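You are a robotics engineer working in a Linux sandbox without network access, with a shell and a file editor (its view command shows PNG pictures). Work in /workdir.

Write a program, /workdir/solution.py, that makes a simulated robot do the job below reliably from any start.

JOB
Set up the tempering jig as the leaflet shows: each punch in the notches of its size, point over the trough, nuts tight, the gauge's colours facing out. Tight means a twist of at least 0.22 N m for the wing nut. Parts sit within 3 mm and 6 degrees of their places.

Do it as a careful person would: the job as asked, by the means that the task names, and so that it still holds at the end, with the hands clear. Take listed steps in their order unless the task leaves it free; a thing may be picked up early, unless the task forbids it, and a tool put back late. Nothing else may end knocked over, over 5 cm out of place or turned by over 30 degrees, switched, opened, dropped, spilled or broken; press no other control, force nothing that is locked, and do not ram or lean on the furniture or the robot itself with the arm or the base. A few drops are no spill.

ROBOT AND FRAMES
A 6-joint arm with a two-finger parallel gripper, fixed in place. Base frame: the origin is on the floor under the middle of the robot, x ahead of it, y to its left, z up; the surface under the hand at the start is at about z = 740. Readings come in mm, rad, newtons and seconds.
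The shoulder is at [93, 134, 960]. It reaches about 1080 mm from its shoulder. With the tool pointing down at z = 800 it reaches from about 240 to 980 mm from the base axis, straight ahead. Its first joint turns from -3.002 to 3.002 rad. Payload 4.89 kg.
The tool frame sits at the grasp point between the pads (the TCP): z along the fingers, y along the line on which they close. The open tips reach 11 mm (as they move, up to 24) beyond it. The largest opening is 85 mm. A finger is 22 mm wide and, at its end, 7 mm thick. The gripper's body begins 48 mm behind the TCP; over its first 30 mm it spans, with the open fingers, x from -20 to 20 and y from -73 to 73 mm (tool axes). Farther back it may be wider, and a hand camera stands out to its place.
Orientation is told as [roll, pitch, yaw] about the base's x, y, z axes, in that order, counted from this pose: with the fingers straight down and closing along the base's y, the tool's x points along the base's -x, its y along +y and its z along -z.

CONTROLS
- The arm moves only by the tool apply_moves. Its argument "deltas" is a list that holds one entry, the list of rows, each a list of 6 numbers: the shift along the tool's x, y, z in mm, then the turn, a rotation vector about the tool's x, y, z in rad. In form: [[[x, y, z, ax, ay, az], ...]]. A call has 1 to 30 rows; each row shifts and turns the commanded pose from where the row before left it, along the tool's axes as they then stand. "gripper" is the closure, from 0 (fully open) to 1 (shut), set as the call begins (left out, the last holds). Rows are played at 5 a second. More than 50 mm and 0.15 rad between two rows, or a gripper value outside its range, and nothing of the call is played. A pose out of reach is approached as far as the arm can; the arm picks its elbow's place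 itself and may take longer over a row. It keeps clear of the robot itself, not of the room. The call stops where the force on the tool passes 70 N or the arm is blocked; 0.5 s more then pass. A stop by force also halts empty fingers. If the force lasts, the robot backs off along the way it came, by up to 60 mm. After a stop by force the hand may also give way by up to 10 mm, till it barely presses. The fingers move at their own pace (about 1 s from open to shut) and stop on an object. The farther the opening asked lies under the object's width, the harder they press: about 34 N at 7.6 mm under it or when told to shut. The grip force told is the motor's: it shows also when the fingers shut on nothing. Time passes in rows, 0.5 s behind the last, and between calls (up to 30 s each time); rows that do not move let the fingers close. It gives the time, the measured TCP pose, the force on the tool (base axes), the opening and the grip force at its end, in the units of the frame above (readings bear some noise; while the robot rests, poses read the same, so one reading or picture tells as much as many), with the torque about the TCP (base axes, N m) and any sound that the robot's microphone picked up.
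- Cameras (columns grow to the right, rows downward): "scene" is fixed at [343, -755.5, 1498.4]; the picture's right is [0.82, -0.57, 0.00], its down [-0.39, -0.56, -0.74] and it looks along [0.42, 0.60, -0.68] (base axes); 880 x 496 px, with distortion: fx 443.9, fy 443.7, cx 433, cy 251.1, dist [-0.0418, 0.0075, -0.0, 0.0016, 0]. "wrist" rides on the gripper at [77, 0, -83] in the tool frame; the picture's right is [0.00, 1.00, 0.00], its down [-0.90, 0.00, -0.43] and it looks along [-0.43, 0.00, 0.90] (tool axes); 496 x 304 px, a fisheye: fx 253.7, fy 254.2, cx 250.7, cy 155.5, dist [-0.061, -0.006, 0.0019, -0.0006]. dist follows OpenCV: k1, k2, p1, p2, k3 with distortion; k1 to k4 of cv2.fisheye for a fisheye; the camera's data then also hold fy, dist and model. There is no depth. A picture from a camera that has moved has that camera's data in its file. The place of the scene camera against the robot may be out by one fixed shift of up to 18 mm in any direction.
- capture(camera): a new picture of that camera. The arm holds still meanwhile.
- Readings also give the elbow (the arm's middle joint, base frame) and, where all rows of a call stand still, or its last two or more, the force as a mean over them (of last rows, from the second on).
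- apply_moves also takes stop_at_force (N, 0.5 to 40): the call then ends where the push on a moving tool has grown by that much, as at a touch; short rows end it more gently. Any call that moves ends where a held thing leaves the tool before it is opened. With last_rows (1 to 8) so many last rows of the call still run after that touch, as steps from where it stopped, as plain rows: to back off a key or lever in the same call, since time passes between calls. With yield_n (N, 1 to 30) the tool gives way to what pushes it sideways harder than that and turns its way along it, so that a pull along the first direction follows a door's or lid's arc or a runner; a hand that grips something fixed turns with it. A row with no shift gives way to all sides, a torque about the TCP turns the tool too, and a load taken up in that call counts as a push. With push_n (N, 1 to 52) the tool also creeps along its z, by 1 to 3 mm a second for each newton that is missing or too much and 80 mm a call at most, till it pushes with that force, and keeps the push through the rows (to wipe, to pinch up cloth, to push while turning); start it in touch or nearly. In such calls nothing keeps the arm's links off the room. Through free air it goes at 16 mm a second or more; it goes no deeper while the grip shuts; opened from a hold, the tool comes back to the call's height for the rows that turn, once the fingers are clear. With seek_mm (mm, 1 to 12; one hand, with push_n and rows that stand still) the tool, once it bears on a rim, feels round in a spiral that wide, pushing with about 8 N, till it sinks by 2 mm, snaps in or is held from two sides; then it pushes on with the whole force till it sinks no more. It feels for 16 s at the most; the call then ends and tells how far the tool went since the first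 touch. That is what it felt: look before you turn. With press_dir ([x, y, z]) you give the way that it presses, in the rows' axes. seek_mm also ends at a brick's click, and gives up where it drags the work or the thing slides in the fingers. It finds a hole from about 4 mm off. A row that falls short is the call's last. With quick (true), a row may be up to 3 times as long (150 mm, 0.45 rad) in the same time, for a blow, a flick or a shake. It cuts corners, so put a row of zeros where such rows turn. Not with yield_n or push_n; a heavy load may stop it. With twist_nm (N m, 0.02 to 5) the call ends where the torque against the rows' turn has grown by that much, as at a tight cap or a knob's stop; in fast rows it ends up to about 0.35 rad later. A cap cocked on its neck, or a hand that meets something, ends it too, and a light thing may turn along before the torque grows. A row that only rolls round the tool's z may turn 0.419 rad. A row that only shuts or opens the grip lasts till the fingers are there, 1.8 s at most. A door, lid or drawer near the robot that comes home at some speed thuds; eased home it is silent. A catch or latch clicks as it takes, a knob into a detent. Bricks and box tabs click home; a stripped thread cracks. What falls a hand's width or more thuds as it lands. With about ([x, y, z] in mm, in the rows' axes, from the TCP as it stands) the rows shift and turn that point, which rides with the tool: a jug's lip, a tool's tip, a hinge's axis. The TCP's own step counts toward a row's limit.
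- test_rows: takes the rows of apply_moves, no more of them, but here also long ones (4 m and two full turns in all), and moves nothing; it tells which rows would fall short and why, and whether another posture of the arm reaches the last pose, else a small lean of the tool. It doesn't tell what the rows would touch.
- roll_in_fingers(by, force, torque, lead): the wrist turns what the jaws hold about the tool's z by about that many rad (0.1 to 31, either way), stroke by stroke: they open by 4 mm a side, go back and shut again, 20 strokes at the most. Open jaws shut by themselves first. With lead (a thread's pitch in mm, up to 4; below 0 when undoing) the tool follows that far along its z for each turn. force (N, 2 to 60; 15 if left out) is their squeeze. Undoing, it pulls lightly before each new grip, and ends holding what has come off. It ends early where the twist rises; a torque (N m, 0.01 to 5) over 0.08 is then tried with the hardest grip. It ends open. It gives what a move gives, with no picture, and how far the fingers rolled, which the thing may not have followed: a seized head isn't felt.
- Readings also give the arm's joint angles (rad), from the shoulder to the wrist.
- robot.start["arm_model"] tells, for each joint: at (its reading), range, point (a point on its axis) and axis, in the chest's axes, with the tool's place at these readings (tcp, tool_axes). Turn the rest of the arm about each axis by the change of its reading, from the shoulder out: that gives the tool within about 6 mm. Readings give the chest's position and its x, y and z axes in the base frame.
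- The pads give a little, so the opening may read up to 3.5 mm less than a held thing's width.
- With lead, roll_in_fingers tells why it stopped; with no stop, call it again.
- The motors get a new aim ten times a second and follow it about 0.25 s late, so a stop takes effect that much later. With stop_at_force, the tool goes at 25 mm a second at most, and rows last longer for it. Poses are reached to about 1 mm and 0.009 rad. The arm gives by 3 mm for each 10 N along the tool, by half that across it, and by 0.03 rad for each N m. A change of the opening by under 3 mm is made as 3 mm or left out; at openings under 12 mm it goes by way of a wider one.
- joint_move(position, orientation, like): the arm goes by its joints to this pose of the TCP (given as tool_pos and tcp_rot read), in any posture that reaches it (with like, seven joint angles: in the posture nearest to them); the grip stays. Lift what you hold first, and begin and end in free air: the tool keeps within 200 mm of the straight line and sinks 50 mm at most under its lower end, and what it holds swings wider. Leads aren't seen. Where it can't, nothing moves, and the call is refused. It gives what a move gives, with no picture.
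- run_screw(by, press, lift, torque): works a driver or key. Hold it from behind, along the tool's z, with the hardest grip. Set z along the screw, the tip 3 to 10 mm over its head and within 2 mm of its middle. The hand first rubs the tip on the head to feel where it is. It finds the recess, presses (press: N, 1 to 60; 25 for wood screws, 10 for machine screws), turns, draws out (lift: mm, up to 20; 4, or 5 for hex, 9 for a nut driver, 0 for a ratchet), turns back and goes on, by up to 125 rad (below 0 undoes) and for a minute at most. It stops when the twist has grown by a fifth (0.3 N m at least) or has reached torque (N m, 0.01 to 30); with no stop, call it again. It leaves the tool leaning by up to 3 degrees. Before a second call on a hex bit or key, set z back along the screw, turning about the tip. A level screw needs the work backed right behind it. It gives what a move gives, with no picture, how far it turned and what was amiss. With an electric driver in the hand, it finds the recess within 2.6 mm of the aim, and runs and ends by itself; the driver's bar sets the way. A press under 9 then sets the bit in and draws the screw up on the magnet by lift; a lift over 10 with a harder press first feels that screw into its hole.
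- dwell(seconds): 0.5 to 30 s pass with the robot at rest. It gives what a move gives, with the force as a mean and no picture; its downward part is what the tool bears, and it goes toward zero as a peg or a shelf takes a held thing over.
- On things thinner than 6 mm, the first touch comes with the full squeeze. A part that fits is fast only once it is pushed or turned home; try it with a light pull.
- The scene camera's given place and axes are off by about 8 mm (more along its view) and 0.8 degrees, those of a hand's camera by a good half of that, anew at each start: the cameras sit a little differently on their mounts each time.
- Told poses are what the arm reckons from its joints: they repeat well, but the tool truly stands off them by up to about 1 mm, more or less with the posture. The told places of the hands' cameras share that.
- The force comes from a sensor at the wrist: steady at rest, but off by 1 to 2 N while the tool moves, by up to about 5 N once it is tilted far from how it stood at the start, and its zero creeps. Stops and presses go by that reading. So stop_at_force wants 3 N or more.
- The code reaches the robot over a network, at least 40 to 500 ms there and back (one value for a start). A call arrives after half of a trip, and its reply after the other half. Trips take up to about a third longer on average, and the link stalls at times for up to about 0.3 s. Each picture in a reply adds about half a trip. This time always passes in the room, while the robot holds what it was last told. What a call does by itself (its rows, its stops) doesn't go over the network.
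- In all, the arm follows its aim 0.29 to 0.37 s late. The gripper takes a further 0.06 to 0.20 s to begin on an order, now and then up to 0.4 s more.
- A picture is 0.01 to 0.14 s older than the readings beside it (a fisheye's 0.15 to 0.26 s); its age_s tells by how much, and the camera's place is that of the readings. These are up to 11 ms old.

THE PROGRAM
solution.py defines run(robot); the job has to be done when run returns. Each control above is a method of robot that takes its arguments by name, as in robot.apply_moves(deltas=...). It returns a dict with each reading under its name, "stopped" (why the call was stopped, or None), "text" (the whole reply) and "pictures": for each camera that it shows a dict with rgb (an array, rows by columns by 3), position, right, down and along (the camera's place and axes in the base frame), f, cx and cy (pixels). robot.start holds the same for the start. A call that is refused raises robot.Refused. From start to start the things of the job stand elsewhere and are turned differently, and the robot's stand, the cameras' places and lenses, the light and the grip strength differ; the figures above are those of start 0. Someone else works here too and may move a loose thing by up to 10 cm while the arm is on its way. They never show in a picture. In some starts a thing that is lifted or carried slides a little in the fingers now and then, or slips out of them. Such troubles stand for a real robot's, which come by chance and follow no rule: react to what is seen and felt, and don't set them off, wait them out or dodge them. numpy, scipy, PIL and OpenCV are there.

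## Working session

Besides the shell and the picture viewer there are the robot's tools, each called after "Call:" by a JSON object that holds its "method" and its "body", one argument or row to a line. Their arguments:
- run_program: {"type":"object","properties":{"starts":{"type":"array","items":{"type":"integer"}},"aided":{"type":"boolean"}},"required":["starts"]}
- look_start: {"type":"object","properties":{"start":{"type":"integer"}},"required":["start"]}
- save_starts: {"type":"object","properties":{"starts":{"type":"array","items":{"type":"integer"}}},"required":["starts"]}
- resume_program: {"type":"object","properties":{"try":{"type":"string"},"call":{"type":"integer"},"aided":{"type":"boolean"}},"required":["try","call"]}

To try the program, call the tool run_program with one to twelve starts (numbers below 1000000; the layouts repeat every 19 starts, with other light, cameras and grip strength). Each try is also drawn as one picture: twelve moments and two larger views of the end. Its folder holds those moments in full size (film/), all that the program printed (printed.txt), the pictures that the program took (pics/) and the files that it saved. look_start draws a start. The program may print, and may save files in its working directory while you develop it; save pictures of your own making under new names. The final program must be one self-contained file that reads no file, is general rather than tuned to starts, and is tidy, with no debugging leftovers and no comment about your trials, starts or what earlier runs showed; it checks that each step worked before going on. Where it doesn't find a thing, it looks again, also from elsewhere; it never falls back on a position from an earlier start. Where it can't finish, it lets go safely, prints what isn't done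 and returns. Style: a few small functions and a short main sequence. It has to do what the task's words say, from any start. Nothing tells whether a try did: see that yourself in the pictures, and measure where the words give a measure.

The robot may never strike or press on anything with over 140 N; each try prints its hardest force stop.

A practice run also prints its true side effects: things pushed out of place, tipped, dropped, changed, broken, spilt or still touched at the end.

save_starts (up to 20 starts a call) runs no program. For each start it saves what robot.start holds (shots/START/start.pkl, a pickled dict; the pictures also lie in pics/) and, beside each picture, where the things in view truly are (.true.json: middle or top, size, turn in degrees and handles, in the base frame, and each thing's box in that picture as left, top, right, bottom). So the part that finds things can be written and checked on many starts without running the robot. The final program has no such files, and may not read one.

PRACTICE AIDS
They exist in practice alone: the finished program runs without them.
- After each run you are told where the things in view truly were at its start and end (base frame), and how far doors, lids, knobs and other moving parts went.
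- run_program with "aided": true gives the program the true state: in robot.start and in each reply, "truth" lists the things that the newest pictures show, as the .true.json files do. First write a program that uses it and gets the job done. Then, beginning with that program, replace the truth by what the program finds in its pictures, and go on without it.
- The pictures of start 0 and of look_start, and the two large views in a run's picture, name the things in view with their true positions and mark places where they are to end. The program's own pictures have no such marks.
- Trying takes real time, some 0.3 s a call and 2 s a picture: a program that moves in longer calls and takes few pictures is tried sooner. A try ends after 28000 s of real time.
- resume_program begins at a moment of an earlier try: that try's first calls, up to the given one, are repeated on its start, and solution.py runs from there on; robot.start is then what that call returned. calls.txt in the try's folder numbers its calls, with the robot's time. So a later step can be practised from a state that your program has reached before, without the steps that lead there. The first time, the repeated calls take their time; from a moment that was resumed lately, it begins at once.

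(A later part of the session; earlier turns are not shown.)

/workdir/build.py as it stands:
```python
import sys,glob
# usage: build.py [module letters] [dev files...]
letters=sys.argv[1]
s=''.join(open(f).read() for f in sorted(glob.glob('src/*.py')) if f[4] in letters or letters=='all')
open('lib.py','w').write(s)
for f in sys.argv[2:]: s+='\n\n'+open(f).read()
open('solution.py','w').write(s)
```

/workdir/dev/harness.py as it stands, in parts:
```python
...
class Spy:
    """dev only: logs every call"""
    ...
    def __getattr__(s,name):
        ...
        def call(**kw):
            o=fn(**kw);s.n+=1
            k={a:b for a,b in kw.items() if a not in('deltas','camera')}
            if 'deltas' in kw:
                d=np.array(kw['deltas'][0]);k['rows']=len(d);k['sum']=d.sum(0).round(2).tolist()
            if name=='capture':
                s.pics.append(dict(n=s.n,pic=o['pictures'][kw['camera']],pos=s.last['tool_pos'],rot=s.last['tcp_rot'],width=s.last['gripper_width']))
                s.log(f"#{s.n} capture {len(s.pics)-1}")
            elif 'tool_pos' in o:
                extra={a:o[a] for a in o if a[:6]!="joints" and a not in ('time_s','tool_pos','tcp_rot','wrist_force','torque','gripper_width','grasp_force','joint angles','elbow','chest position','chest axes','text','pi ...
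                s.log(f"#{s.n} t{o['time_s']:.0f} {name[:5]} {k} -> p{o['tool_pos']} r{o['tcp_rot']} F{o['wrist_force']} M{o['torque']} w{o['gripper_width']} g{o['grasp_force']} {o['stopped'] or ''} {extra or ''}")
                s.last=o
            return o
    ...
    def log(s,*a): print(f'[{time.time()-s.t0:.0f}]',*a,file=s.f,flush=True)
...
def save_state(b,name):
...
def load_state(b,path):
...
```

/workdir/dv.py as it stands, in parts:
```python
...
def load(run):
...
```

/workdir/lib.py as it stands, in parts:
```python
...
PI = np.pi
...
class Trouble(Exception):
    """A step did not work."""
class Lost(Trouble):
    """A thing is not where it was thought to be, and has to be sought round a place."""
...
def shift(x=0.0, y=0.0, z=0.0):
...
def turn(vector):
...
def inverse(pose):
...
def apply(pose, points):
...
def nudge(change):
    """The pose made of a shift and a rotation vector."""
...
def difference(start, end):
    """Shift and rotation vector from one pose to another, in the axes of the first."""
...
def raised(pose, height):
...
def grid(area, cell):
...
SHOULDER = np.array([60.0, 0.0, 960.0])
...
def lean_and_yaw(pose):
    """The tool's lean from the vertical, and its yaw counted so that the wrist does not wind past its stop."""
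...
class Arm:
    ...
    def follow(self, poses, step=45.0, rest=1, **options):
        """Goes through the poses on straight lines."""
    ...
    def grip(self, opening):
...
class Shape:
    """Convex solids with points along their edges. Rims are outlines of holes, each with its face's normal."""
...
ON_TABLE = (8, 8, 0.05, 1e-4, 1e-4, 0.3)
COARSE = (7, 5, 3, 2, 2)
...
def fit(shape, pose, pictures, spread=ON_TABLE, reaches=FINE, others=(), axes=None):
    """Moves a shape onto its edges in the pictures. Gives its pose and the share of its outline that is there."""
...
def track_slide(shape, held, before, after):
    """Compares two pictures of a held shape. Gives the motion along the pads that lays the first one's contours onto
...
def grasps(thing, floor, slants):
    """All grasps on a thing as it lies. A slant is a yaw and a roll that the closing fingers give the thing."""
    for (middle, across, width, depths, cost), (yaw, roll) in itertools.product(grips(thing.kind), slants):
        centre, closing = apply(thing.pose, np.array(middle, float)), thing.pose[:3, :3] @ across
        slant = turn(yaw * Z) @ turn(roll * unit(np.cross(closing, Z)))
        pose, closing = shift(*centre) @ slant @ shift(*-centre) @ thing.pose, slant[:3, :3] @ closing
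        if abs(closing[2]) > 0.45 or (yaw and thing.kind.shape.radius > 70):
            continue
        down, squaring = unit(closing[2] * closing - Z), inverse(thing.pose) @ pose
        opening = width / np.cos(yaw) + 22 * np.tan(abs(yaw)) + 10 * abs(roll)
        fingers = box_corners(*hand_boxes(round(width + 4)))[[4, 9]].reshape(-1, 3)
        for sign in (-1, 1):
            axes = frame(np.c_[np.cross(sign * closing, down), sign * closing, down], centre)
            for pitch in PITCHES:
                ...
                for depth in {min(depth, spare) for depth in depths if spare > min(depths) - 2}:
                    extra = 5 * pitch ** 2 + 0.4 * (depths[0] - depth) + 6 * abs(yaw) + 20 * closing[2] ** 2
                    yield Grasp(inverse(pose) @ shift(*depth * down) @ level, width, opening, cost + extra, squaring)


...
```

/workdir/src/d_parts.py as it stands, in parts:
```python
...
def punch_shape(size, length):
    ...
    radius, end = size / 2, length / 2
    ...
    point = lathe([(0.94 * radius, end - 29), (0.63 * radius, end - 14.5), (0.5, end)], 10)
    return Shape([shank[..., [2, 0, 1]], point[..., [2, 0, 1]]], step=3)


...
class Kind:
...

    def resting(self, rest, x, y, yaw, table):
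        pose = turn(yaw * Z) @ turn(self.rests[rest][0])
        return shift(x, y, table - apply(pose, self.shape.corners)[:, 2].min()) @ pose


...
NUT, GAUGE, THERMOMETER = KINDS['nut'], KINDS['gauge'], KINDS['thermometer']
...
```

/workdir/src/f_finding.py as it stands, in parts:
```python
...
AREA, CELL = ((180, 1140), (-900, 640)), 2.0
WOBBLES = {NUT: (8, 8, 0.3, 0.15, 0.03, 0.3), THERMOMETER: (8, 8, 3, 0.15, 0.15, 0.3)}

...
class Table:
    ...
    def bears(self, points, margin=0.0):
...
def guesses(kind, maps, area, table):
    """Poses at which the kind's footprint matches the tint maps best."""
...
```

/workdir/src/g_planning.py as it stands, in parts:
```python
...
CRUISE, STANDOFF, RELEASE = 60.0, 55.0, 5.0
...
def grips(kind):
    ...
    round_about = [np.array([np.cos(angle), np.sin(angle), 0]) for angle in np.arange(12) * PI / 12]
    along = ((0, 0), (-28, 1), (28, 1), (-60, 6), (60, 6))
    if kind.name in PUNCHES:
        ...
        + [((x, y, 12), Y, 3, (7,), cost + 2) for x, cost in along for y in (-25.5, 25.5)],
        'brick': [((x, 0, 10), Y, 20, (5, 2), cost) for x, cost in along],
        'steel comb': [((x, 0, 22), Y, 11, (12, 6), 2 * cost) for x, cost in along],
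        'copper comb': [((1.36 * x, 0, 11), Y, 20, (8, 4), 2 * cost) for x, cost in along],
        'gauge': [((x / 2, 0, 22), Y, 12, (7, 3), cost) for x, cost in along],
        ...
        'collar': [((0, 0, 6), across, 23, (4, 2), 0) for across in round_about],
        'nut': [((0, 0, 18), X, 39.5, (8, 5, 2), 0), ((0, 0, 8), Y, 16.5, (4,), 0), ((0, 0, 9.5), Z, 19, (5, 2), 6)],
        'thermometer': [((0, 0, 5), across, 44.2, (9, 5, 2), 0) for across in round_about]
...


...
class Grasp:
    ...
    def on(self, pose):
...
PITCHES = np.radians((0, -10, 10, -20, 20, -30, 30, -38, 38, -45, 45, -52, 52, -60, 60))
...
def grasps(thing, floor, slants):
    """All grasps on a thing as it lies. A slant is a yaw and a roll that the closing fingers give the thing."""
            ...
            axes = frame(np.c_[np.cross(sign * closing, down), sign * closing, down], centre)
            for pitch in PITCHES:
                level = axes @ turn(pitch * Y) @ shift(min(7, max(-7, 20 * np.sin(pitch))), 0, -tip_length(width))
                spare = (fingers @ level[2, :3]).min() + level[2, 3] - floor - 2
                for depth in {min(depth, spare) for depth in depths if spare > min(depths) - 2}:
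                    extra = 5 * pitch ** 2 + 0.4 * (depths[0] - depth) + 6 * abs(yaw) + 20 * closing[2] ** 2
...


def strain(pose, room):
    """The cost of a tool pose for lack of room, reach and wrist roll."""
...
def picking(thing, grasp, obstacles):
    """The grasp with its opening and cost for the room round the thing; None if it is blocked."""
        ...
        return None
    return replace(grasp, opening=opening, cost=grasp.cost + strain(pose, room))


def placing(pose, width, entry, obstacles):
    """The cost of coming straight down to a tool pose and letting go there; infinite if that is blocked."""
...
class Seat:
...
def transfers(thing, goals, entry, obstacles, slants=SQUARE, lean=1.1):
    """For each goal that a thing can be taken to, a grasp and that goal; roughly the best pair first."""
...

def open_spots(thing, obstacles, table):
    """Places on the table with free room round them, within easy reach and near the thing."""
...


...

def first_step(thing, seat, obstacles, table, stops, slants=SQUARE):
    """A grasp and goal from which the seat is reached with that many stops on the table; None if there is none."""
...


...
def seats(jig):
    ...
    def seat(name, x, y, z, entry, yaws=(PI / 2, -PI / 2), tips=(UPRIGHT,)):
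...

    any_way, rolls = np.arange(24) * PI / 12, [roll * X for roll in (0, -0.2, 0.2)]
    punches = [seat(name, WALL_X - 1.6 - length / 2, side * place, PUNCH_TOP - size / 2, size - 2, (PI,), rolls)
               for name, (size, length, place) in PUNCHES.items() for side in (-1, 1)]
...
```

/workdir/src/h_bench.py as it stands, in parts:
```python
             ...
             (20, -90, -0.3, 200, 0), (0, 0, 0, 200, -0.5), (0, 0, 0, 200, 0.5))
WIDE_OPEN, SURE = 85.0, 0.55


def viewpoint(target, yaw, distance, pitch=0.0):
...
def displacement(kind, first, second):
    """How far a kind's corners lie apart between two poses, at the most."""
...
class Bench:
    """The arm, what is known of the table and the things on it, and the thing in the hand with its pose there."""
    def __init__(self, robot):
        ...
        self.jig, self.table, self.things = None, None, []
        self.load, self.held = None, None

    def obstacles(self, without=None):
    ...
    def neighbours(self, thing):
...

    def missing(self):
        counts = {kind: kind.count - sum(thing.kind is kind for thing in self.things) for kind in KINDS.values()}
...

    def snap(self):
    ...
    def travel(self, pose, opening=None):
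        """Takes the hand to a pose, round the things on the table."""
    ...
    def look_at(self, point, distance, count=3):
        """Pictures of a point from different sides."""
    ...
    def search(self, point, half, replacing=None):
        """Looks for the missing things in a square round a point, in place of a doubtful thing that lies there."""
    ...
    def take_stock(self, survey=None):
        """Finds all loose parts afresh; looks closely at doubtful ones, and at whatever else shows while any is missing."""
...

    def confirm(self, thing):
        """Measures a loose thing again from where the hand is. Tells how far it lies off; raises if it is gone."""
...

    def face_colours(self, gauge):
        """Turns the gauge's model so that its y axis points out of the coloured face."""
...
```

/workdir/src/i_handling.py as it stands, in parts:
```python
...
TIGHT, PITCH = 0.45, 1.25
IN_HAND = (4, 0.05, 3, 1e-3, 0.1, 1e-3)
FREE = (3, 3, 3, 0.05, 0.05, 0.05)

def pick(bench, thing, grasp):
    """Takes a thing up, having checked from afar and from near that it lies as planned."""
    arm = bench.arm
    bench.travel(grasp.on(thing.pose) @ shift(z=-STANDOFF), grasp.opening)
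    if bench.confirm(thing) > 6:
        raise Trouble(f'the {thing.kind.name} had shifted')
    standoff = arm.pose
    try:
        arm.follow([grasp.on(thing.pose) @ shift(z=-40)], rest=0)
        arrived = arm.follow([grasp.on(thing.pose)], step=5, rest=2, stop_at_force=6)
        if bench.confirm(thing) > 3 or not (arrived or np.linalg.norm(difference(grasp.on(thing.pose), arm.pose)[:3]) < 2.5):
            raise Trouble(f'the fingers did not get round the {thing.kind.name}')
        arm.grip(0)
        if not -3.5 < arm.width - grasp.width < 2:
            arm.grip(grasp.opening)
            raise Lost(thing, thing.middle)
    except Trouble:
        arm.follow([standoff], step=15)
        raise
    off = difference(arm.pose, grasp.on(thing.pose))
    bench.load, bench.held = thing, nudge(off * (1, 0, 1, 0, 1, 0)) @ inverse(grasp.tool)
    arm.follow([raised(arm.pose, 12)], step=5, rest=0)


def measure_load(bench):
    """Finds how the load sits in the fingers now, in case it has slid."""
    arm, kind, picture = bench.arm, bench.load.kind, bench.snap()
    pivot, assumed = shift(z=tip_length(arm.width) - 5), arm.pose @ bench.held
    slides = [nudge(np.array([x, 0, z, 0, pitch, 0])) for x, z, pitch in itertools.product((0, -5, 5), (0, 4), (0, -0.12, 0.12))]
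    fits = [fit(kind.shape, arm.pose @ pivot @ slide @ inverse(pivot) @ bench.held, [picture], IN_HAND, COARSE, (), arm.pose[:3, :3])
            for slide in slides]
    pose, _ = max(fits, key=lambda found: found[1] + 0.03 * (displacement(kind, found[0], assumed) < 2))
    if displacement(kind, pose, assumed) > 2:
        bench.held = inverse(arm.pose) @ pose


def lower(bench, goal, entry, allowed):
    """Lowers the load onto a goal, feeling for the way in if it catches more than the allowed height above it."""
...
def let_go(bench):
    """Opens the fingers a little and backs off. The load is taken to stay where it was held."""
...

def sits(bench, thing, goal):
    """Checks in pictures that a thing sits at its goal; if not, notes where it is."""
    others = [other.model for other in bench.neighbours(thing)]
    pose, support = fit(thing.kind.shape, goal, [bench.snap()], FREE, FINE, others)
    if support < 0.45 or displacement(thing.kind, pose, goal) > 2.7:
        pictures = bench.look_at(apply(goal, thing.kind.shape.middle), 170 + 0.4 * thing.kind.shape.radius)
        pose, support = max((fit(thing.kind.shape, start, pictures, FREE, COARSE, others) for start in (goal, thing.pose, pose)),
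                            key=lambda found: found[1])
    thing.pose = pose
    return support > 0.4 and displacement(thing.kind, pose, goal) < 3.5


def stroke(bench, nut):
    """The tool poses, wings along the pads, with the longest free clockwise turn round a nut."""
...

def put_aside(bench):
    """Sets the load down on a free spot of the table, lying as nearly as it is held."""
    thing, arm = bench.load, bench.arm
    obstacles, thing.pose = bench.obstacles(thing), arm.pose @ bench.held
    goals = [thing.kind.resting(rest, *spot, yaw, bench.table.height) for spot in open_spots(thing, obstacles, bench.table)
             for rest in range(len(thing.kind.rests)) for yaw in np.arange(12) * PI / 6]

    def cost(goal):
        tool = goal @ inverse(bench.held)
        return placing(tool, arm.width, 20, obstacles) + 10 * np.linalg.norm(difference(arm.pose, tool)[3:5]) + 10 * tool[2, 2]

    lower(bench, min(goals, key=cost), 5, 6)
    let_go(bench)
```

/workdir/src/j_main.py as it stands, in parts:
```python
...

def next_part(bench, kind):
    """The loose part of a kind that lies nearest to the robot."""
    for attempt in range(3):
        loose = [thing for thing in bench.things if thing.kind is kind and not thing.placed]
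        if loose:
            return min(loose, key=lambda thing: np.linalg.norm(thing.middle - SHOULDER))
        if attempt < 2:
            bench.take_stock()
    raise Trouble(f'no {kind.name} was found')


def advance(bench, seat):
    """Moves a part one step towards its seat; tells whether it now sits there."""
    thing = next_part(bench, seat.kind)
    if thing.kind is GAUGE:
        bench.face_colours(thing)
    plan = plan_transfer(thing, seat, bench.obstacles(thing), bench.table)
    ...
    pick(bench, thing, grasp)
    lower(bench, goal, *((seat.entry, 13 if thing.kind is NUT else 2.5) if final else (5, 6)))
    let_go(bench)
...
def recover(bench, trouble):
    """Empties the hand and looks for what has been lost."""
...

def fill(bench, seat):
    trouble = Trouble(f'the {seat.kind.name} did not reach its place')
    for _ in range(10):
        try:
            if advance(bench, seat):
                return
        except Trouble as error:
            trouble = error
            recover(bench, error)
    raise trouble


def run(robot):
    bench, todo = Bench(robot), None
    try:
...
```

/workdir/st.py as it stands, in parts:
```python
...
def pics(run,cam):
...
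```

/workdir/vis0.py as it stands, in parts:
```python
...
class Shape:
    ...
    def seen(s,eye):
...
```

View /workdir/tmp/a.png

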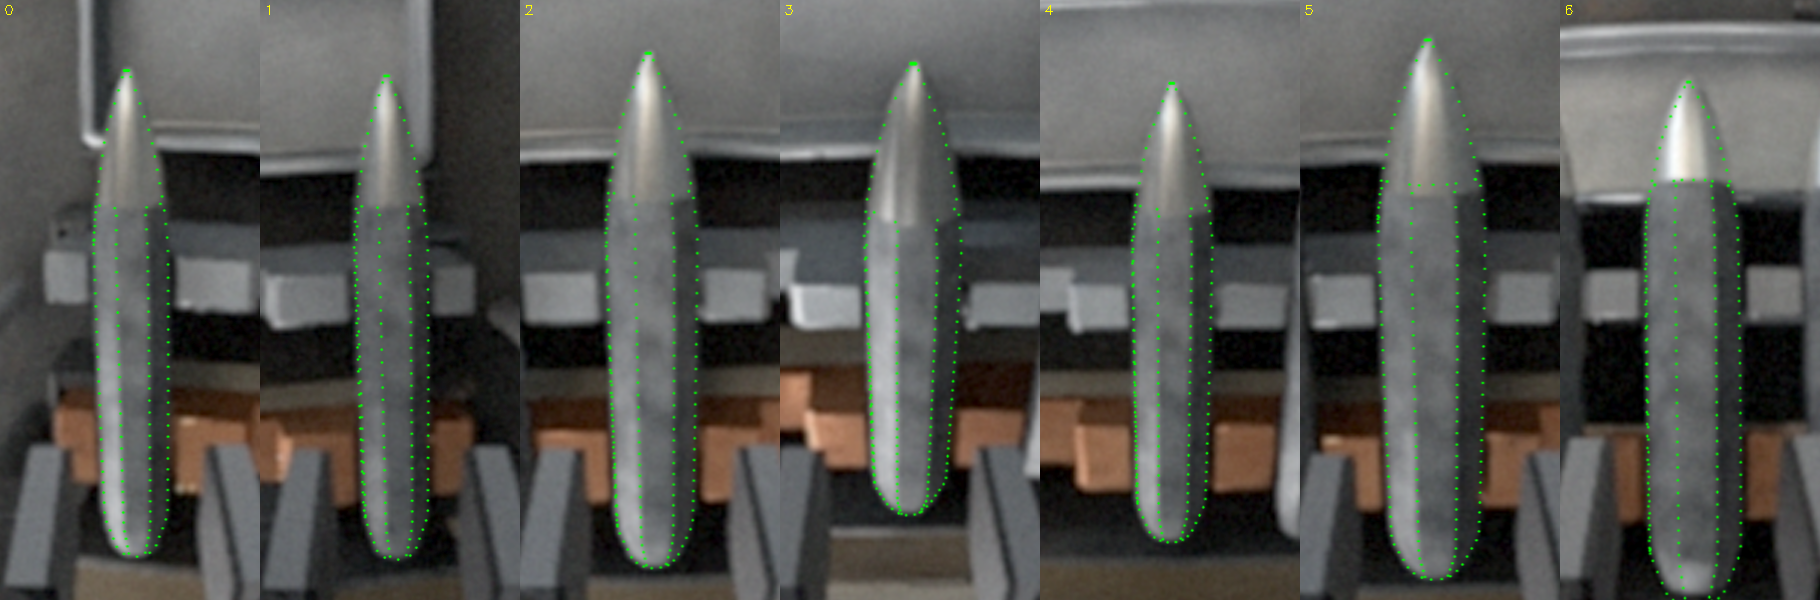

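```bash
cd /workdir; export OMP_NUM_THREADS=1 OPENBLAS_NUM_THREADS=1; python - <<'E'
def sub(f,a,b):
    s=open(f).read();assert s.count(a)==1,(f,a,s.count(a));open(f,'w').write(s.replace(a,b))
def between(f,a,b,new):
    s=open(f).read();i=s.index(a);j=s.index(b,i) if b else len(s);open(f,'w').write(s[:i]+new+s[j:])
D,F,G,H,I,J=['src/'+n for n in('d_parts.py','f_finding.py','g_planning.py','h_bench.py','i_handling.py','j_main.py')]
sub(D,"    return Shape([shank[..., [2, 0, 1]], point[..., [2, 0, 1]]], step=3)","    return Shape([shank[..., [2, 0, 1]], point[..., [2, 0, 1]]], [(shank[-1][:, [2, 0, 1]], X)], 3)")
sub(D,"""    def resting(self, rest, x, y, yaw, table):
        pose = turn(yaw * Z) @ turn(self.rests[rest][0])""","""    def resting(self, rest, x, y, yaw, table, tilt=0.0):
        pose = turn(yaw * Z) @ turn(self.rests[rest][0] + tilt * X)""")
sub(F,"NUT: (8, 8, 0.3, 0.15, 0.03, 0.3)","NUT: (8, 8, 0.3, 0.3, 0.03, 0.3)")
sub(G,"    along = ((0, 0), (-28, 1), (28, 1), (-60, 6), (60, 6))","    along = ((0, 0), (-30, 1), (30, 1), (-60, 6), (60, 6))")
sub(G,"'brick': [((x, 0, 10), Y, 20, (5, 2), cost) for x, cost in along],","'brick': [((1.15 * x, 0, 10), Y, 20, (5, 2), cost) for x, cost in along],")
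sub(G,"((1.36 * x, 0, 11)","((1.27 * x, 0, 11)")
sub(G,"""        'nut': [((0, 0, 18), X, 39.5, (8, 5, 2), 0), ((0, 0, 8), Y, 16.5, (4,), 0), ((0, 0, 9.5), Z, 19, (5, 2), 6)],""",
"""        'nut': [((0, 0, 18), turn(roll * Z)[:3, 0], 39.5 - 3 * abs(roll), (7.5,), 0) for roll in np.arange(-3, 4) * 0.12]
        + [((0, 0, 8), Y, 16.5, (4,), 0)],""")
sub(G,"""            for pitch in PITCHES:
""","""            for pitch in PITCHES[:5] if thing.kind is NUT else PITCHES:
""")
sub(G,"level[2, 3] - floor - 2\n","level[2, 3] - floor - (1 if thing.kind is NUT else 2)\n")
sub(G,"""    return replace(grasp, opening=opening, cost=grasp.cost + strain(pose, room))""","""    end_unseen = thing.kind.name in ('trough', 'brick') and own[:, 0].max() > 88
    return replace(grasp, opening=opening, cost=grasp.cost + strain(pose, room) + 6 * end_unseen)""")
between(G,"def open_spots","def first_step",'''def free_places(thing, rest, obstacles, table):
    """For three roomy spots on the table, within easy reach and near the thing, the poses in which it fits there.
    A nut may also be set down on the rim of its base, from where it drops upright."""
    kind, yaws = thing.kind, np.arange(12) * PI / 6
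    spots = grid(AREA, 20.0).reshape(-1, 2)
    spots = spots[abs(np.linalg.norm(spots - SHOULDER[:2], axis=1) - 570) < 200]
    outline = kind.shape.points[::len(kind.shape.points) // 24]
    points = spots[:, None, None] + [apply(kind.resting(rest, 0, 0, yaw, 0), outline)[:, :2] for yaw in yaws]
    rooms = (cKDTree(obstacles.points[::3, :2]).query(points)[0] * table.bears(points, 40)).min(2)
    worth = np.minimum(rooms, 90).mean(1) - 0.04 * np.linalg.norm(spots - thing.middle[:2], axis=1)
    tilts = (-0.35, 0.35, -0.5, 0.5) if kind is NUT and rest == 0 else (0,)
    for _ in range(3):
        best = np.where(rooms.max(1) > 12, worth, -np.inf).argmax()
        yield [kind.resting(rest, *spots[best], yaw, table.height, tilt) for yaw in yaws[rooms[best] > 12] for tilt in tilts]
        rooms[np.linalg.norm(spots - spots[best], axis=1) < 100] = 0


def stopovers(thing, like, obstacles, table, slants):
    """Pairs of a grasp and a free place on the table, first those in which the thing rests most like in a given pose."""
    kind = thing.kind
    rests = sorted(range(len(kind.rests)), key=lambda rest: -kind.resting(rest, 0, 0, 0, 0)[2, :3] @ like[2, :3])
    if any(picking(thing, grasp, obstacles) for grasp in grasps(thing, obstacles.floor, slants)):
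        for rest in rests:
            for goals in filter(None, free_places(thing, rest, obstacles, table)):
                yield from transfers(thing, goals, 20, obstacles, slants)


''')
sub(G,"WALL_X - 1.6 - length / 2","WALL_X - 1.4 - length / 2")
sub(H,"        self.load, self.held = None, None\n","        self.load, self.held, self.first_hold = None, None, None\n")
between(H,"    def confirm(","    def face_colours",'''    def confirm(self, thing, limit):
        """Measures a thing again from where the hand is, and gives its pose; raises if it is not where it was."""
        others = [other.model for other in self.neighbours(thing)]
        pose, support = fit(*thing.model, [self.snap()], ON_TABLE, COARSE, others)
        if support < 0.35 or displacement(thing.kind, pose, thing.pose) > limit:
            raise Lost(thing, thing.middle)
        return pose

    def locate(self, thing, guesses, pictures):
        """Measures a thing that may lie anyhow near some first guesses. Tells whether it was seen."""
        others = [other.model for other in self.neighbours(thing)]
        starts = [guess @ shift(x) for guess in guesses for x in (0, -4, 4, -9, 9)]
        pose, support = max((fit(thing.kind.shape, start, pictures, FREE, COARSE, others) for start in starts),
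                            key=lambda found: found[1])
        if support > 0.42:
            thing.pose = pose
        return support > 0.42

''')
sub(H,"WIDE_OPEN, SURE = 85.0, 0.55\n","WIDE_OPEN, SURE = 85.0, 0.55\nFREE = (3, 3, 3, 0.05, 0.05, 0.05)\n")
between(I,"IN_HAND =","def lower",'''

def pick(bench, thing, grasp):
    """Takes a thing up, having checked from afar and from near that it lies as planned."""
    arm = bench.arm
    bench.travel(grasp.on(thing.pose) @ shift(z=-STANDOFF), grasp.opening)
    thing.pose, standoff = bench.confirm(thing, 5), arm.pose
    target = grasp.on(thing.pose)
    try:
        arm.follow([target @ shift(z=-40)], rest=0)
        arm.follow([target], step=5, rest=2, stop_at_force=6)
        bench.confirm(thing, 4)
        if np.linalg.norm(difference(target, arm.pose)[:3]) > 2.5:
            raise Lost(thing, thing.middle)
        arm.grip(0)
        if not -3.5 < arm.width - grasp.width < 2:
            arm.grip(grasp.opening)
            raise Lost(thing, thing.middle)
    except Trouble:
        arm.follow([standoff], step=15)
        raise
    off = difference(arm.pose, target)
    bench.load, bench.held = thing, nudge(off * (1, 0, 1, 0, 1, 0)) @ inverse(grasp.tool)
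    bench.first_hold = bench.snap(), bench.held
    arm.follow([raised(arm.pose, 12)], step=5, rest=0)


def measure_load(bench):
    """Finds how the load sits in the fingers now, in case it has slid."""
    picture, held = bench.first_hold
    motion, gain = track_slide(bench.load.kind.shape, held, picture, bench.snap())
    bench.held = motion @ held if gain > 1.3 else held


''')
between(I,"def sits(","def stroke",'''def sits(bench, thing, goal):
    """Checks in pictures that a thing sits at its goal; if not, notes where it is."""
    middle = apply(goal, thing.kind.shape.middle)
    pictures = [bench.snap()] + bench.look_at(middle, 150 + 0.5 * thing.kind.shape.radius, 2)
    if not bench.locate(thing, (goal, thing.pose), pictures):
        raise Lost(thing, middle)
    rise = (apply(thing.pose, thing.kind.shape.corners) - apply(goal, thing.kind.shape.corners))[:, 2]
    return np.linalg.norm((thing.middle - middle)[:2]) < 2 and abs(rise).max() < 3


''')
between(I,"def put_aside",None,'''def put_aside(bench):
    """Sets the load down on a free spot of the table, lying as nearly as it is held."""
    thing, arm = bench.load, bench.arm
    obstacles, thing.pose = bench.obstacles(thing), arm.pose @ bench.held
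    goals = [goal for rest in range(len(thing.kind.rests))
             for goals in free_places(thing, rest, obstacles, bench.table) for goal in goals]

    def cost(goal):
        tool = goal @ inverse(bench.held)
        return placing(tool, arm.width, 20, obstacles) + 20 * tool[2, 2] + (thing.pose[:3, :3] * -goal[:3, :3]).sum()

    if not goals:
        raise Trouble('there was no free place on the table')
    lower(bench, min(goals, key=cost), 8, 8)
    let_go(bench)
''')
between(J,"def next_part","def advance",'''def next_part(bench, kind):
    """The loose part of a kind that lies nearest to the robot; parts that roll are measured afresh."""
    def nearest():
        loose = [thing for thing in bench.things if thing.kind is kind and not thing.placed]
        return min(loose, key=lambda thing: np.linalg.norm(thing.middle - SHOULDER), default=None)

    if kind in WOBBLES and nearest() and not bench.on_jig(nearest()):
        bench.search(nearest().middle, 30 + kind.shape.radius, nearest())
    if not nearest():
        bench.take_stock()
    if not nearest():
        raise Trouble(f'no {kind.name} was found')
    return nearest()


''')
sub(J,"(seat.entry, 13 if thing.kind is NUT else 2.5) if final else (5, 6)","(seat.entry, 13 if thing.kind is NUT else 2.5) if final else (8, 8)")
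between(J,"def fill","def run",'''def fill(bench, seat):
    trouble = None
    for _ in range(10):
        try:
            recover(bench, trouble)
            trouble = None
            if advance(bench, seat):
                return
        except Trouble as error:
            trouble = error
    raise trouble or Trouble(f'the {seat.kind.name} did not reach its place')


''')
sub(H,"    def missing(self):",'''    def on_jig(self, thing):
        return (abs(apply(inverse(self.jig.pose), thing.middle)[:2]) < (105, 155)).all()

    def missing(self):''')
E
cat > dev/trace.py <<'E'
SPY=None;RESUME=None;SKIP=();GOON=False;NOSLIDE=False
def E(a,b): return (difference(a,b)*(1,1,1,1e3,1e3,1e3)).round(1)
def hook(owner,name,before=None,after=None):
    g=owner if isinstance(owner,dict) else None
    fn=g[name] if g is not None else getattr(owner,name)
    def w(*a,**k):
        c=before(*a,**k) if before else None
        try: r=fn(*a,**k)
        except Trouble as e:
            if not getattr(e,'told',0): SPY.log('!!',name,repr(e),LASTFIT and round(LASTFIT[-1][1],2));e.told=1
            raise
        if after: after(r,c,*a,**k)
        return r
    if g is not None: g[name]=w
    else: setattr(owner,name,w)
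G=globals()
LASTFIT=[]
hook(G,'fit',None,lambda r,c,*a,**k:(LASTFIT.append(r),LASTFIT.__delitem__(slice(0,-40))))
def tl(F): return ' '.join(f'{t.kind.name}{t.middle.round().astype(int).tolist()}:{t.merit:.2f}'+(f'/{np.degrees(np.arccos(t.pose[2,2])):.0f}/{np.degrees(np.arcsin(t.pose[2,0])):.0f}' if t.kind in WOBBLES else '') for t in F)
hook(G,'find',None,lambda r,c,w,*a,**k:SPY.log('find',[k.name for k in w] if len(w)<5 else len(w),'->',tl(r if len(r)<5 else sorted(r,key=lambda t:t.merit)[:3]),len(r)))
hook(Bench,'confirm',None,lambda r,c,b,t,l:SPY.log('  confirm',E(t.pose,r),round(LASTFIT[-1][1],2)))
hook(Bench,'take_stock',None,lambda r,c,b,*a:(SPY.log('stock missing',[k.name for k in b.missing()]),save_state(b,f'stock{SPY.n}')))
hook(Bench,'face_colours',lambda b,t:t.pose,lambda r,c,b,t:SPY.log('  colours flip',not np.allclose(c,t.pose)))
hook(G,'colourfulness',None,lambda r,c,*a:SPY.log('  colourfulness',round(float(r),3)))
def ln(T): return int(np.degrees(np.linalg.norm(lean_and_yaw(T)[0])))
hook(G,'plan_transfer',None,lambda r,c,t,*a:SPY.log('==',t.kind.name,t.middle.round(),r and (r[2],round(r[0].width,1),round(r[0].opening),ln(r[0].on(t.pose)),ln(r[1]@r[0].tool),r[1][:3,3].round().tolist())))
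def picked(r,c,b,t,g):
    SPY.log('  picked w',b.arm.width);SPY.pics[-1].update(role='ref',kind=t.kind.name,held=b.held)
hook(G,'pick',None,picked)
def tracked(r,c,*a):
    SPY.log('  load',E(shift(z=18),r[0]@shift(z=18))[[0,2,4]],round(r[1],2),'SLID' if r[1]>1.3 else '');SPY.pics[-1].update(role='load')
hook(G,'track_slide',None,tracked)
hook(G,'lower',None,lambda r,c,b,g,*a:SPY.log('  lowered',E(g,b.arm.pose@b.held)))
hook(G,'sits',None,lambda r,c,b,t,g:SPY.log('  sits',r,E(g,t.pose),round(max(f[1] for f in LASTFIT[-10:]),2)))
hook(G,'screw_down',None,lambda r,c,b,t:SPY.log('  screwed'))
hook(G,'advance');hook(G,'recover',lambda b,t:t and SPY.log('recover',t,b.arm.pose[:3,3],b.arm.width))
FILLED=[0]
def filled(r,c,b,s): FILLED[0]+=1;save_state(b,f's{FILLED[0]}')
hook(G,'fill',None,filled)
real_run=run
def run(robot):
    global SPY
    SPY=Spy(robot)
    se=G['seats'];n=0
    if RESUME:
        Bench.find_jig=lambda b:load_state(b,RESUME) or 'resumed'
        ts=Bench.take_stock;Bench.take_stock=lambda b,s=None:None if s=='resumed' else ts(b,s)
        n=FILLED[0]=sum(t[3] for t in pickle.load(open(RESUME,'rb'))['things'])
    G['seats']=lambda j:[s for s in se(j) if s.kind.name not in SKIP][n:]
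    count=[0];ts2=Bench.take_stock
    def limited(b,s=None):
        count[0]+=1
        if count[0]>3: raise Trouble('dev: too many surveys')
        return ts2(b,s)
    Bench.take_stock=limited
    try: real_run(SPY)
    finally: pickle.dump(SPY.pics,open('pics.pkl','wb'))
E
python - <<'E'
s=open('/workdir/dev/harness.py').read()
s=s.replace("width=s.last['gripper_width']))","width=s.last['gripper_width'],truth=o.get('truth')))")
open('/workdir/dev/harness.py','w').write(s)
E
cat > dev/opt.py <<'E'
G['screw_down']=lambda b,t:None
_sits=G['sits'];G['sits']=lambda b,t,g:True if t.kind is NUT else _sits(b,t,g)
E
python build.py all dev/harness.py dev/trace.py dev/opt.py; cat t9.py; cat t4.py
```

```text
from dv import *
import sys
def desc(T):
    l,y=lean_and_yaw(T);return f'{np.degrees(np.linalg.norm(l)):.0f}'
def work(s):
    cv2.setNumThreads(1)
    d=pickle.load(open(f'tmp/found{s}.pkl','rb'));K={k.name:k for k in [JIG,PICKETS,*FIXTURES,*KINDS.values()]}
    F=[Thing(K[n],p,m) for n,p,m in d['things']];T=d['outline'];out=[];t0=time.time();here=tool_pose((600,0,1000),0)
    for seat in seats(F[0].pose):
        c=[f for f in F if f.kind is seat.kind and not f.placed]
        if not c: out.append(seat.kind.name+':MISSING');continue
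        th=min(c,key=lambda f:np.linalg.norm(f.middle-SHOULDER));O=Obstacles([f for f in F if f is not th],T);txt=seat.kind.name[:4]+':'
        for k in range(4):
            t=time.time();p=plan_transfer(th,seat,O,T)
            if p is None: txt+=f'NOPLAN{th.middle[:2].round()}';break
            g,goal,fin=p;a=g.on(th.pose);b=goal@g.tool
            r1=route(here,a@shift(z=-STANDOFF),g.opening,Obstacles(F,T));r2=route(a,raised(b,seat.entry+15 if fin else 20),g.width,O,(th.kind.shape,inverse(g.tool)))
            here=b@shift(z=-STANDOFF)
            txt+=f"{desc(a)}/{desc(b)}"+('' if r1 else '!R1')+('' if r2 else '!R2')+(f'w{g.width:.0f}' if th.kind.name in('trough','thermometer','nut') else '')+('s' if not np.allclose(g.squaring,np.eye(4)) else '')+(f'({time.time()-t:.0f}s)' if time.time()-t>8 else '')+('' if fin else '>');th.pose=goal
            if fin:break
        th.pose=th.pose if p and fin else seat.poses[0];th.placed=True
        if not txt.endswith(':0/0'): out.append(txt)
    print(s,round(time.time()-t0),' '.join(out),flush=True)
if __name__=='__main__':
    from multiprocessing import Pool
    Pool(2).map(work,list(eval(sys.argv[1])),1)
from dv import *
import sys
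def runname(s): return f'008_start{s}' if s<10 else f'009_start{s}'
def topview(pics,area,things,z=748,cl=None,outline=None):
    G=grid(area,1.25);pts=np.dstack([G,np.full(G.shape[:2],z)]);tot=0;W=1e-12
    for p in pics:
        px=p.project(pts);w=p.shows(px)*(300/np.linalg.norm(pts-p.pose[:3,3],axis=2))**30;tot=tot+p.sample(p.rgb.astype(np.float32),px)*w[...,None];W=W+w
    im=np.clip(255*(tot/W[...,None]/255)**.7,0,255).astype(np.uint8)
    if outline is not None: im[~outline.bears(G)]//=2
    im=np.ascontiguousarray(im[::-1,::-1,::-1]);h,w=im.shape[:2]
    f=lambda P:np.c_[w-1-(P[:,1]-area[1][0])/1.25,h-1-(P[:,0]-area[0][0])/1.25]
    if cl is not None:
        col=cv2.applyColorMap(np.clip(cl[:,2]-740,0,255).astype(np.uint8)[:,None],cv2.COLORMAP_JET)[:,0]
        for p,c in zip(f(cl).astype(int),col): cv2.circle(im,(int(p[0]),int(p[1])),1,tuple(int(v) for v in c),-1)
    for t in things:
        for s in t.kind.shape.solids: cv2.polylines(im,[cv2.convexHull(np.round(f(apply(t.pose,s.reshape(-1,3)))).astype(np.int32))],True,(0,255,0),1)
        cv2.putText(im,f'{t.kind.name[:5]} {t.merit:.2f}',tuple(int(v) for v in f(t.middle[None])[0]+(8,-8)),0,.5,(255,255,0),1)
    return im
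def work(s):
    cv2.setNumThreads(1)
    L=load(runname(s));t=time.time();S=[l['P'] for l in L if l['tag']=='survey']
    jig=find_jig(S)
    jig.pose=calibrate(*jig.model,[l['P'] for l in L if l['tag']=='jig']+nearest_views(S,JIG,jig.pose))
    for l in L:l['P'].usable=l['P'].clear_of_hand();l['P'].cache={}
    t1=time.time()-t;tab=jig.pose[2,3];out=Table(S,tab);out.narrow(jig.middle,660)
    F=find({k:k.count for k in [*FIXTURES,*KINDS.values()]},S,AREA,out,[jig])
    print(s,len(F),round(t1),round(time.time()-t),sorted((round(float(f.merit),2),f.kind.name) for f in F)[:3],[k.name for k in [*FIXTURES,*KINDS.values()] if sum(f.kind is k for f in F)<k.count],check(s,[jig]+F),flush=True)
    pickle.dump(dict(things=[(x.kind.name,x.pose,x.merit) for x in [jig]+F],mount=L[0]['P'].camera.mount,outline=out),open(f'tmp/found{s}.pkl','wb'))
    cv2.imwrite(f'tmp/top{s}.png',topview(S,AREA,[jig]+F,outline=out))
if __name__=='__main__':
    from multiprocessing import Pool
    Pool(2).map(work,list(eval(sys.argv[1])),1)
```

```bash
cd /workdir; export OMP_NUM_THREADS=1 OPENBLAS_NUM_THREADS=1; timeout 500 python t9.py "(3,12,1,6)"; cp lib.py tmp/lib_a.py; mkdir -p tmp/old; cp tmp/found*.pkl tmp/old/; (nohup python t4.py "range(19)" > tmp/t4.log 2>&1 &)
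```

```text
12 27 trou:0/0w3 smal:0/11 smal:0/12 medi:20/20 larg:30/30 nut:1/0w40>20/50w40>20/0w40 nut:10/60w40>20/0w40 ther:NOPLAN[1088. -218.]
3 33 trou:0/0w3 smal:0/11 smal:0/12 medi:38/38s>0/0 coll:20/20s(10s)>0/0 nut:10/60w40>20/0w40 nut:0/0w40>20/50w40>20/0w40 ther:45/58w44>30/36w44
1 19 trou:10/10w54 smal:0/11 smal:0/12 medi:10/10 medi:11/0 larg:0/11 nut:20/50w40>20/0w40 nut:NOPLAN[ 817. -619.] ther:24/23w44>30/36w44
6 26 trou:0/0w54 smal:0/11 smal:0/12 slee:10/10 nut:2/62w39s(9s)>0/9w40>20/0w40 nut:20/50w40>20/0w40 ther:2/16w44
```

```bash
cd /workdir; export OMP_NUM_THREADS=1 OPENBLAS_NUM_THREADS=1; cat > ed.py <<'E'
def sub(f,a,b):
    s=open(f).read();assert s.count(a)==1,(f,a,s.count(a));open(f,'w').write(s.replace(a,b))
def between(f,a,b,new):
    s=open(f).read();i=s.index(a);j=s.index(b,i) if b else len(s);open(f,'w').write(s[:i]+new+s[j:])
A,B,C,D,E,F,G,H,I,J=['src/'+n+'.py' for n in('a_geometry','b_arm','c_shapes','d_parts','e_camera','f_finding','g_planning','h_bench','i_handling','j_main')]
E
python - <<'E'
from ed import *
sub(G,"for pitch in PITCHES[:5] if thing.kind is NUT else PITCHES:","for pitch in PITCHES:")
sub(G,"(7.5,), 0) for roll","(7.5,), 1 + abs(roll)) for roll")
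sub(G,"extra = 5 * pitch ** 2 +","extra = (5 + 60 * rolled) * pitch ** 2 +")
sub(G,'''closing fingers give the thing."""
''','''closing fingers give the thing."""
    rolled = abs(thing.pose[2, 0]) * (thing.kind is NUT)
''')
E
python build.py all dev/harness.py dev/trace.py dev/opt.py; sed -i "s#open(f'tmp/found{s}.pkl','rb')#open(f'tmp/old/found{s}.pkl','rb')#" t9.py; timeout 500 python t9.py "(1,6)"
```

```text
1 43 trou:10/10w54 smal:0/11 smal:0/12 medi:10/10 medi:11/0 larg:0/11 nut:20/50w40>20/0w40 nut:NOPLAN[ 817. -619.] ther:24/23w44>30/36w44
6 54 trou:0/0w54 smal:0/11 smal:0/12 slee:10/10 nut:2/62w39s(20s)>0/9w40>20/0w40 nut:20/50w40>20/0w40 ther:2/16w44
```

Call:
{"method": "run_program", "body": {
  "starts": [12,5,1,3],
  "aided": true
}}

```text
start 12: the program ran to its end; ended at 2046 s after 1010 calls; force stops 0; side effects: none; picture: runs/018_start12/film.png
truly, at the start (base frame, mm): tempering jig base middle [695.0, -55.0, 784.0], turned -90.0 degrees; firebrick strip middle [667.0, 145.0, 748.0], turned -2.0 degrees; copper comb middle [622.0, 422.0, 749.0], turned -171.0 degrees; steel comb middle [645.0, 213.0, 757.0], turned -169.0 degrees; quench trough middle [840.0, -45.0, 748.0], turned -90.0 degrees; small hardened punch middle [611.0, -301.0, 748.0], turned -69.0 degrees; medium hardened punch middle [541.0, -345.0, 749.0], turned 95.0 degrees; large hardened punch middle [741.0, -328.0, 751.0], turned -86.0 degrees; large hardened punch middle [913.0, -462.0, 751.0], turned 7.0 degrees; medium hardened punch middle [937.0, -327.0, 749.0], turned -145.0 degrees; small hardened punch middle [511.0, 45.0, 748.0], turned -171.0 degrees; clamp bar middle [738.0, 286.0, 751.0], turned -1.0 degrees; spacer sleeve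 middle [558.0, -459.0, 762.0], turned -106.0 degrees; brass collar middle [543.0, -586.0, 744.0], turned -39.0 degrees; spacer sleeve middle [392.0, -376.0, 762.0], turned 61.0 degrees; brass collar middle [552.0, -208.0, 744.0], turned -137.0 degrees
truly, at the end (base frame, mm): tempering jig base middle [695.0, -55.0, 784.0], turned -90.0 degrees; copper comb middle [753.0, -54.0, 775.0], turned -90.0 degrees; steel comb middle [708.0, -54.0, 767.0], turned -90.0 degrees; quench trough middle [654.0, -55.0, 758.0], turned 90.0 degrees; small hardened punch middle [723.0, 41.0, 785.0], turned 180.0 degrees; medium hardened punch middle [720.0, -112.0, 783.0], turned -180.0 degrees; large hardened punch middle [715.0, -73.0, 782.0], turned 179.0 degrees; large hardened punch middle [715.0, -35.0, 782.0], turned -180.0 degrees; medium hardened punch middle [719.0, 2.0, 783.0], turned -180.0 degrees; small hardened punch middle [723.0, -149.0, 785.0], turned -179.0 degrees; clamp bar middle [726.0, -56.0, 804.0], turned 90.0 degrees; spacer sleeve middle [725.0, 80.0, 772.0], turned -66.0 degrees; brass collar middle [725.0, 81.0, 806.0], turned -112.0 degrees; spacer sleeve middle [726.0, -189.0, 772.0], turned 24.0 degrees; brass collar middle [726.0, -189.0, 806.0], turned 69.0 degrees; heat cover middle [768.0, -56.0, 811.0], turned 90.0 degrees
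Stopped: dev: too many surveys. Not done: thermometer

start 5: the program ran to its end; ended at 1184 s after 623 calls; force stops 0; side effects: jig dial is still touched; picture: runs/018_start5/film.png
truly, at the start (base frame, mm): tempering jig base middle [695.0, -155.0, 784.0], turned -90.0 degrees; firebrick strip middle [746.0, 82.0, 748.0], turned 167.0 degrees; copper comb middle [523.0, 13.0, 749.0], turned 87.0 degrees; steel comb middle [690.0, 155.0, 757.0], turned -5.0 degrees; quench trough middle [840.0, -145.0, 748.0], turned -90.0 degrees; small hardened punch middle [790.0, -415.0, 748.0], turned 102.0 degrees; medium hardened punch middle [589.0, -458.0, 749.0], turned -96.0 degrees; large hardened punch middle [709.0, -427.0, 751.0], turned -97.0 degrees; large hardened punch middle [517.0, -636.0, 751.0], turned -137.0 degrees; medium hardened punch middle [841.0, -371.0, 749.0], turned -86.0 degrees; small hardened punch middle [470.0, -195.0, 748.0], turned 140.0 degrees; clamp bar middle [690.0, 202.0, 751.0], turned -1.0 degrees; spacer sleeve middle [646.0, -334.0, 762.0], turned 76.0 degrees; brass collar middle [540.0, -518.0, 744.0], turned -61.0 degrees; spacer sleeve middle [664.0, -509.0, 762.0], turned -12.0 degrees; brass collar middle [655.0, -426.0, 744.0], turned 45.0 degrees
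truly, at the end (base frame, mm): tempering jig base middle [695.0, -155.0, 784.0], turned -90.0 degrees; firebrick strip middle [753.0, -155.0, 758.0], turned -90.0 degrees; steel comb middle [709.0, -155.0, 767.0], turned 90.0 degrees; quench trough middle [653.0, -155.0, 758.0], turned 90.0 degrees; medium hardened punch middle [720.0, -212.0, 783.0], turned 180.0 degrees; large hardened punch middle [715.0, -175.0, 782.0], turned 180.0 degrees; large hardened punch middle [714.0, -136.0, 782.0], turned -180.0 degrees; small hardened punch middle [722.0, -251.0, 785.0], turned -180.0 degrees; clamp bar middle [726.0, -154.0, 804.0], turned -90.0 degrees; spacer sleeve middle [726.0, -290.0, 772.0], turned -49.0 degrees; brass collar middle [726.0, -290.0, 806.0], turned 164.0 degrees; heat cover middle [767.0, -156.0, 811.0], turned 90.0 degrees; dial thermometer middle [835.0, -635.0, 921.0], turned 56.0 degrees; temper colour gauge middle [608.0, -154.0, 764.0], turned -89.0 degrees; wing nut middle [725.0, -290.0, 829.0], turned 90.0 degrees; wing nut middle [725.0, -20.0, 829.0], turned 89.0 degrees
Stopped: there was no free way. Not done: thermometer

start 1: the program ran to its end; ended at 1340 s after 631 calls; force stops 0; side effects: none; picture: runs/018_start1/film.png
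truly, at the start (base frame, mm): tempering jig base middle [695.0, -105.0, 784.0], turned -90.0 degrees; firebrick strip middle [758.0, 106.0, 748.0], turned -12.0 degrees; copper comb middle [729.0, 189.0, 749.0], turned -2.0 degrees; steel comb middle [558.0, 88.0, 757.0], turned 84.0 degrees; quench trough middle [846.0, -71.0, 748.0], turned -93.0 degrees; small hardened punch middle [839.0, -313.0, 748.0], turned -94.0 degrees; medium hardened punch middle [710.0, -308.0, 749.0], turned -12.0 degrees; large hardened punch middle [705.0, -372.0, 751.0], turned 4.0 degrees; large hardened punch middle [523.0, -118.0, 751.0], turned -95.0 degrees; medium hardened punch middle [921.0, -436.0, 749.0], turned 42.0 degrees; small hardened punch middle [497.0, -267.0, 748.0], turned 125.0 degrees; clamp bar middle [719.0, 235.0, 751.0], turned -1.0 degrees; spacer sleeve middle [598.0, -434.0, 762.0], turned -174.0 degrees; brass collar middle [836.0, -411.0, 744.0], turned -17.0 degrees; spacer sleeve middle [570.0, -534.0, 762.0], turned -122.0 degrees; brass collar middle [426.0, -298.0, 744.0], turned -79.0 degrees
truly, at the end (base frame, mm): tempering jig base middle [695.0, -105.0, 784.0], turned -90.0 degrees; copper comb middle [752.0, -105.0, 775.0], turned 90.0 degrees; steel comb middle [708.0, -105.0, 767.0], turned 90.0 degrees; quench trough middle [653.0, -105.0, 758.0], turned -90.0 degrees; small hardened punch middle [721.0, -200.0, 785.0], turned 180.0 degrees; medium hardened punch middle [718.0, -162.0, 783.0], turned 180.0 degrees; large hardened punch middle [713.0, -87.0, 782.0], turned -180.0 degrees; large hardened punch middle [713.0, -124.0, 782.0], turned 180.0 degrees; medium hardened punch middle [718.0, -48.0, 783.0], turned -180.0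 degrees; small hardened punch middle [721.0, -10.0, 785.0], turned 180.0 degrees; clamp bar middle [725.0, -106.0, 804.0], turned 90.0 degrees; spacer sleeve middle [724.0, -240.0, 772.0], turned 67.0 degrees; brass collar middle [724.0, 30.0, 806.0], turned 112.0 degrees; spacer sleeve middle [725.0, 30.0, 772.0], turned -12.0 degrees; brass collar middle [725.0, -241.0, 806.0], turned 112.0 degrees; heat cover middle [841.0, 357.0, 756.0], turned 25.0 degrees
Stopped: dev: too many surveys. Not done: nut, cover, gauge, thermometer

start 3: the program ran to its end; ended at 576 s after 262 calls; force stops 0; side effects: none; picture: runs/018_start3/film.png
truly, at the start (base frame, mm): tempering jig base middle [695.0, -105.0, 784.0], turned -90.0 degrees; firebrick strip middle [618.0, 100.0, 748.0], turned 175.0 degrees; copper comb middle [803.0, 151.0, 749.0], turned 1.0 degrees; steel comb middle [682.0, 193.0, 757.0], turned 2.0 degrees; quench trough middle [842.0, -62.0, 748.0], turned -92.0 degrees; small hardened punch middle [787.0, -304.0, 748.0], turned -168.0 degrees; medium hardened punch middle [511.0, -353.0, 749.0], turned 90.0 degrees; large hardened punch middle [486.0, -165.0, 751.0], turned 138.0 degrees; large hardened punch middle [463.0, -253.0, 751.0], turned -172.0 degrees; medium hardened punch middle [973.0, -522.0, 749.0], turned 30.0 degrees; small hardened punch middle [678.0, -400.0, 748.0], turned -94.0 degrees; clamp bar middle [775.0, 254.0, 751.0], turned -10.0 degrees; spacer sleeve middle [536.0, -607.0, 762.0], turned 106.0 degrees; brass collar middle [642.0, -492.0, 744.0], turned 105.0 degrees; spacer sleeve middle [776.0, -429.0, 762.0], turned 117.0 degrees; brass collar middle [814.0, -357.0, 744.0], turned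 -136.0 degrees
truly, at the end (base frame, mm): tempering jig base middle [695.0, -105.0, 784.0], turned -90.0 degrees; firebrick strip middle [752.0, -105.0, 758.0], turned -90.0 degrees; copper comb middle [803.0, 151.0, 749.0], turned 1.0 degrees; steel comb middle [681.0, 199.0, 745.0], turned 6.0 degrees; quench trough middle [653.0, -105.0, 758.0], turned -90.0 degrees; small hardened punch middle [787.0, -304.0, 748.0], turned -168.0 degrees; medium hardened punch middle [511.0, -353.0, 749.0], turned 90.0 degrees; large hardened punch middle [486.0, -165.0, 751.0], turned 138.0 degrees; large hardened punch middle [463.0, -253.0, 751.0], turned -172.0 degrees; medium hardened punch middle [973.0, -522.0, 749.0], turned 30.0 degrees; small hardened punch middle [678.0, -400.0, 748.0], turned -94.0 degrees; clamp bar middle [775.0, 254.0, 751.0], turned -10.0 degrees; spacer sleeve middle [536.0, -607.0, 762.0], turned 106.0 degrees; brass collar middle [642.0, -492.0, 744.0], turned 105.0 degrees; spacer sleeve middle [776.0, -429.0, 762.0], turned 117.0 degrees; brass collar middle [814.0, -357.0, 744.0], turned -136.0 degrees
Stopped: dev: too many surveys. Not done: steel comb, copper comb, small punch, small punch, medium punch, medium punch, large punch, large punch, sleeve, sleeve, bar, collar, collar, nut, nut, cover, gauge, thermometer
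```

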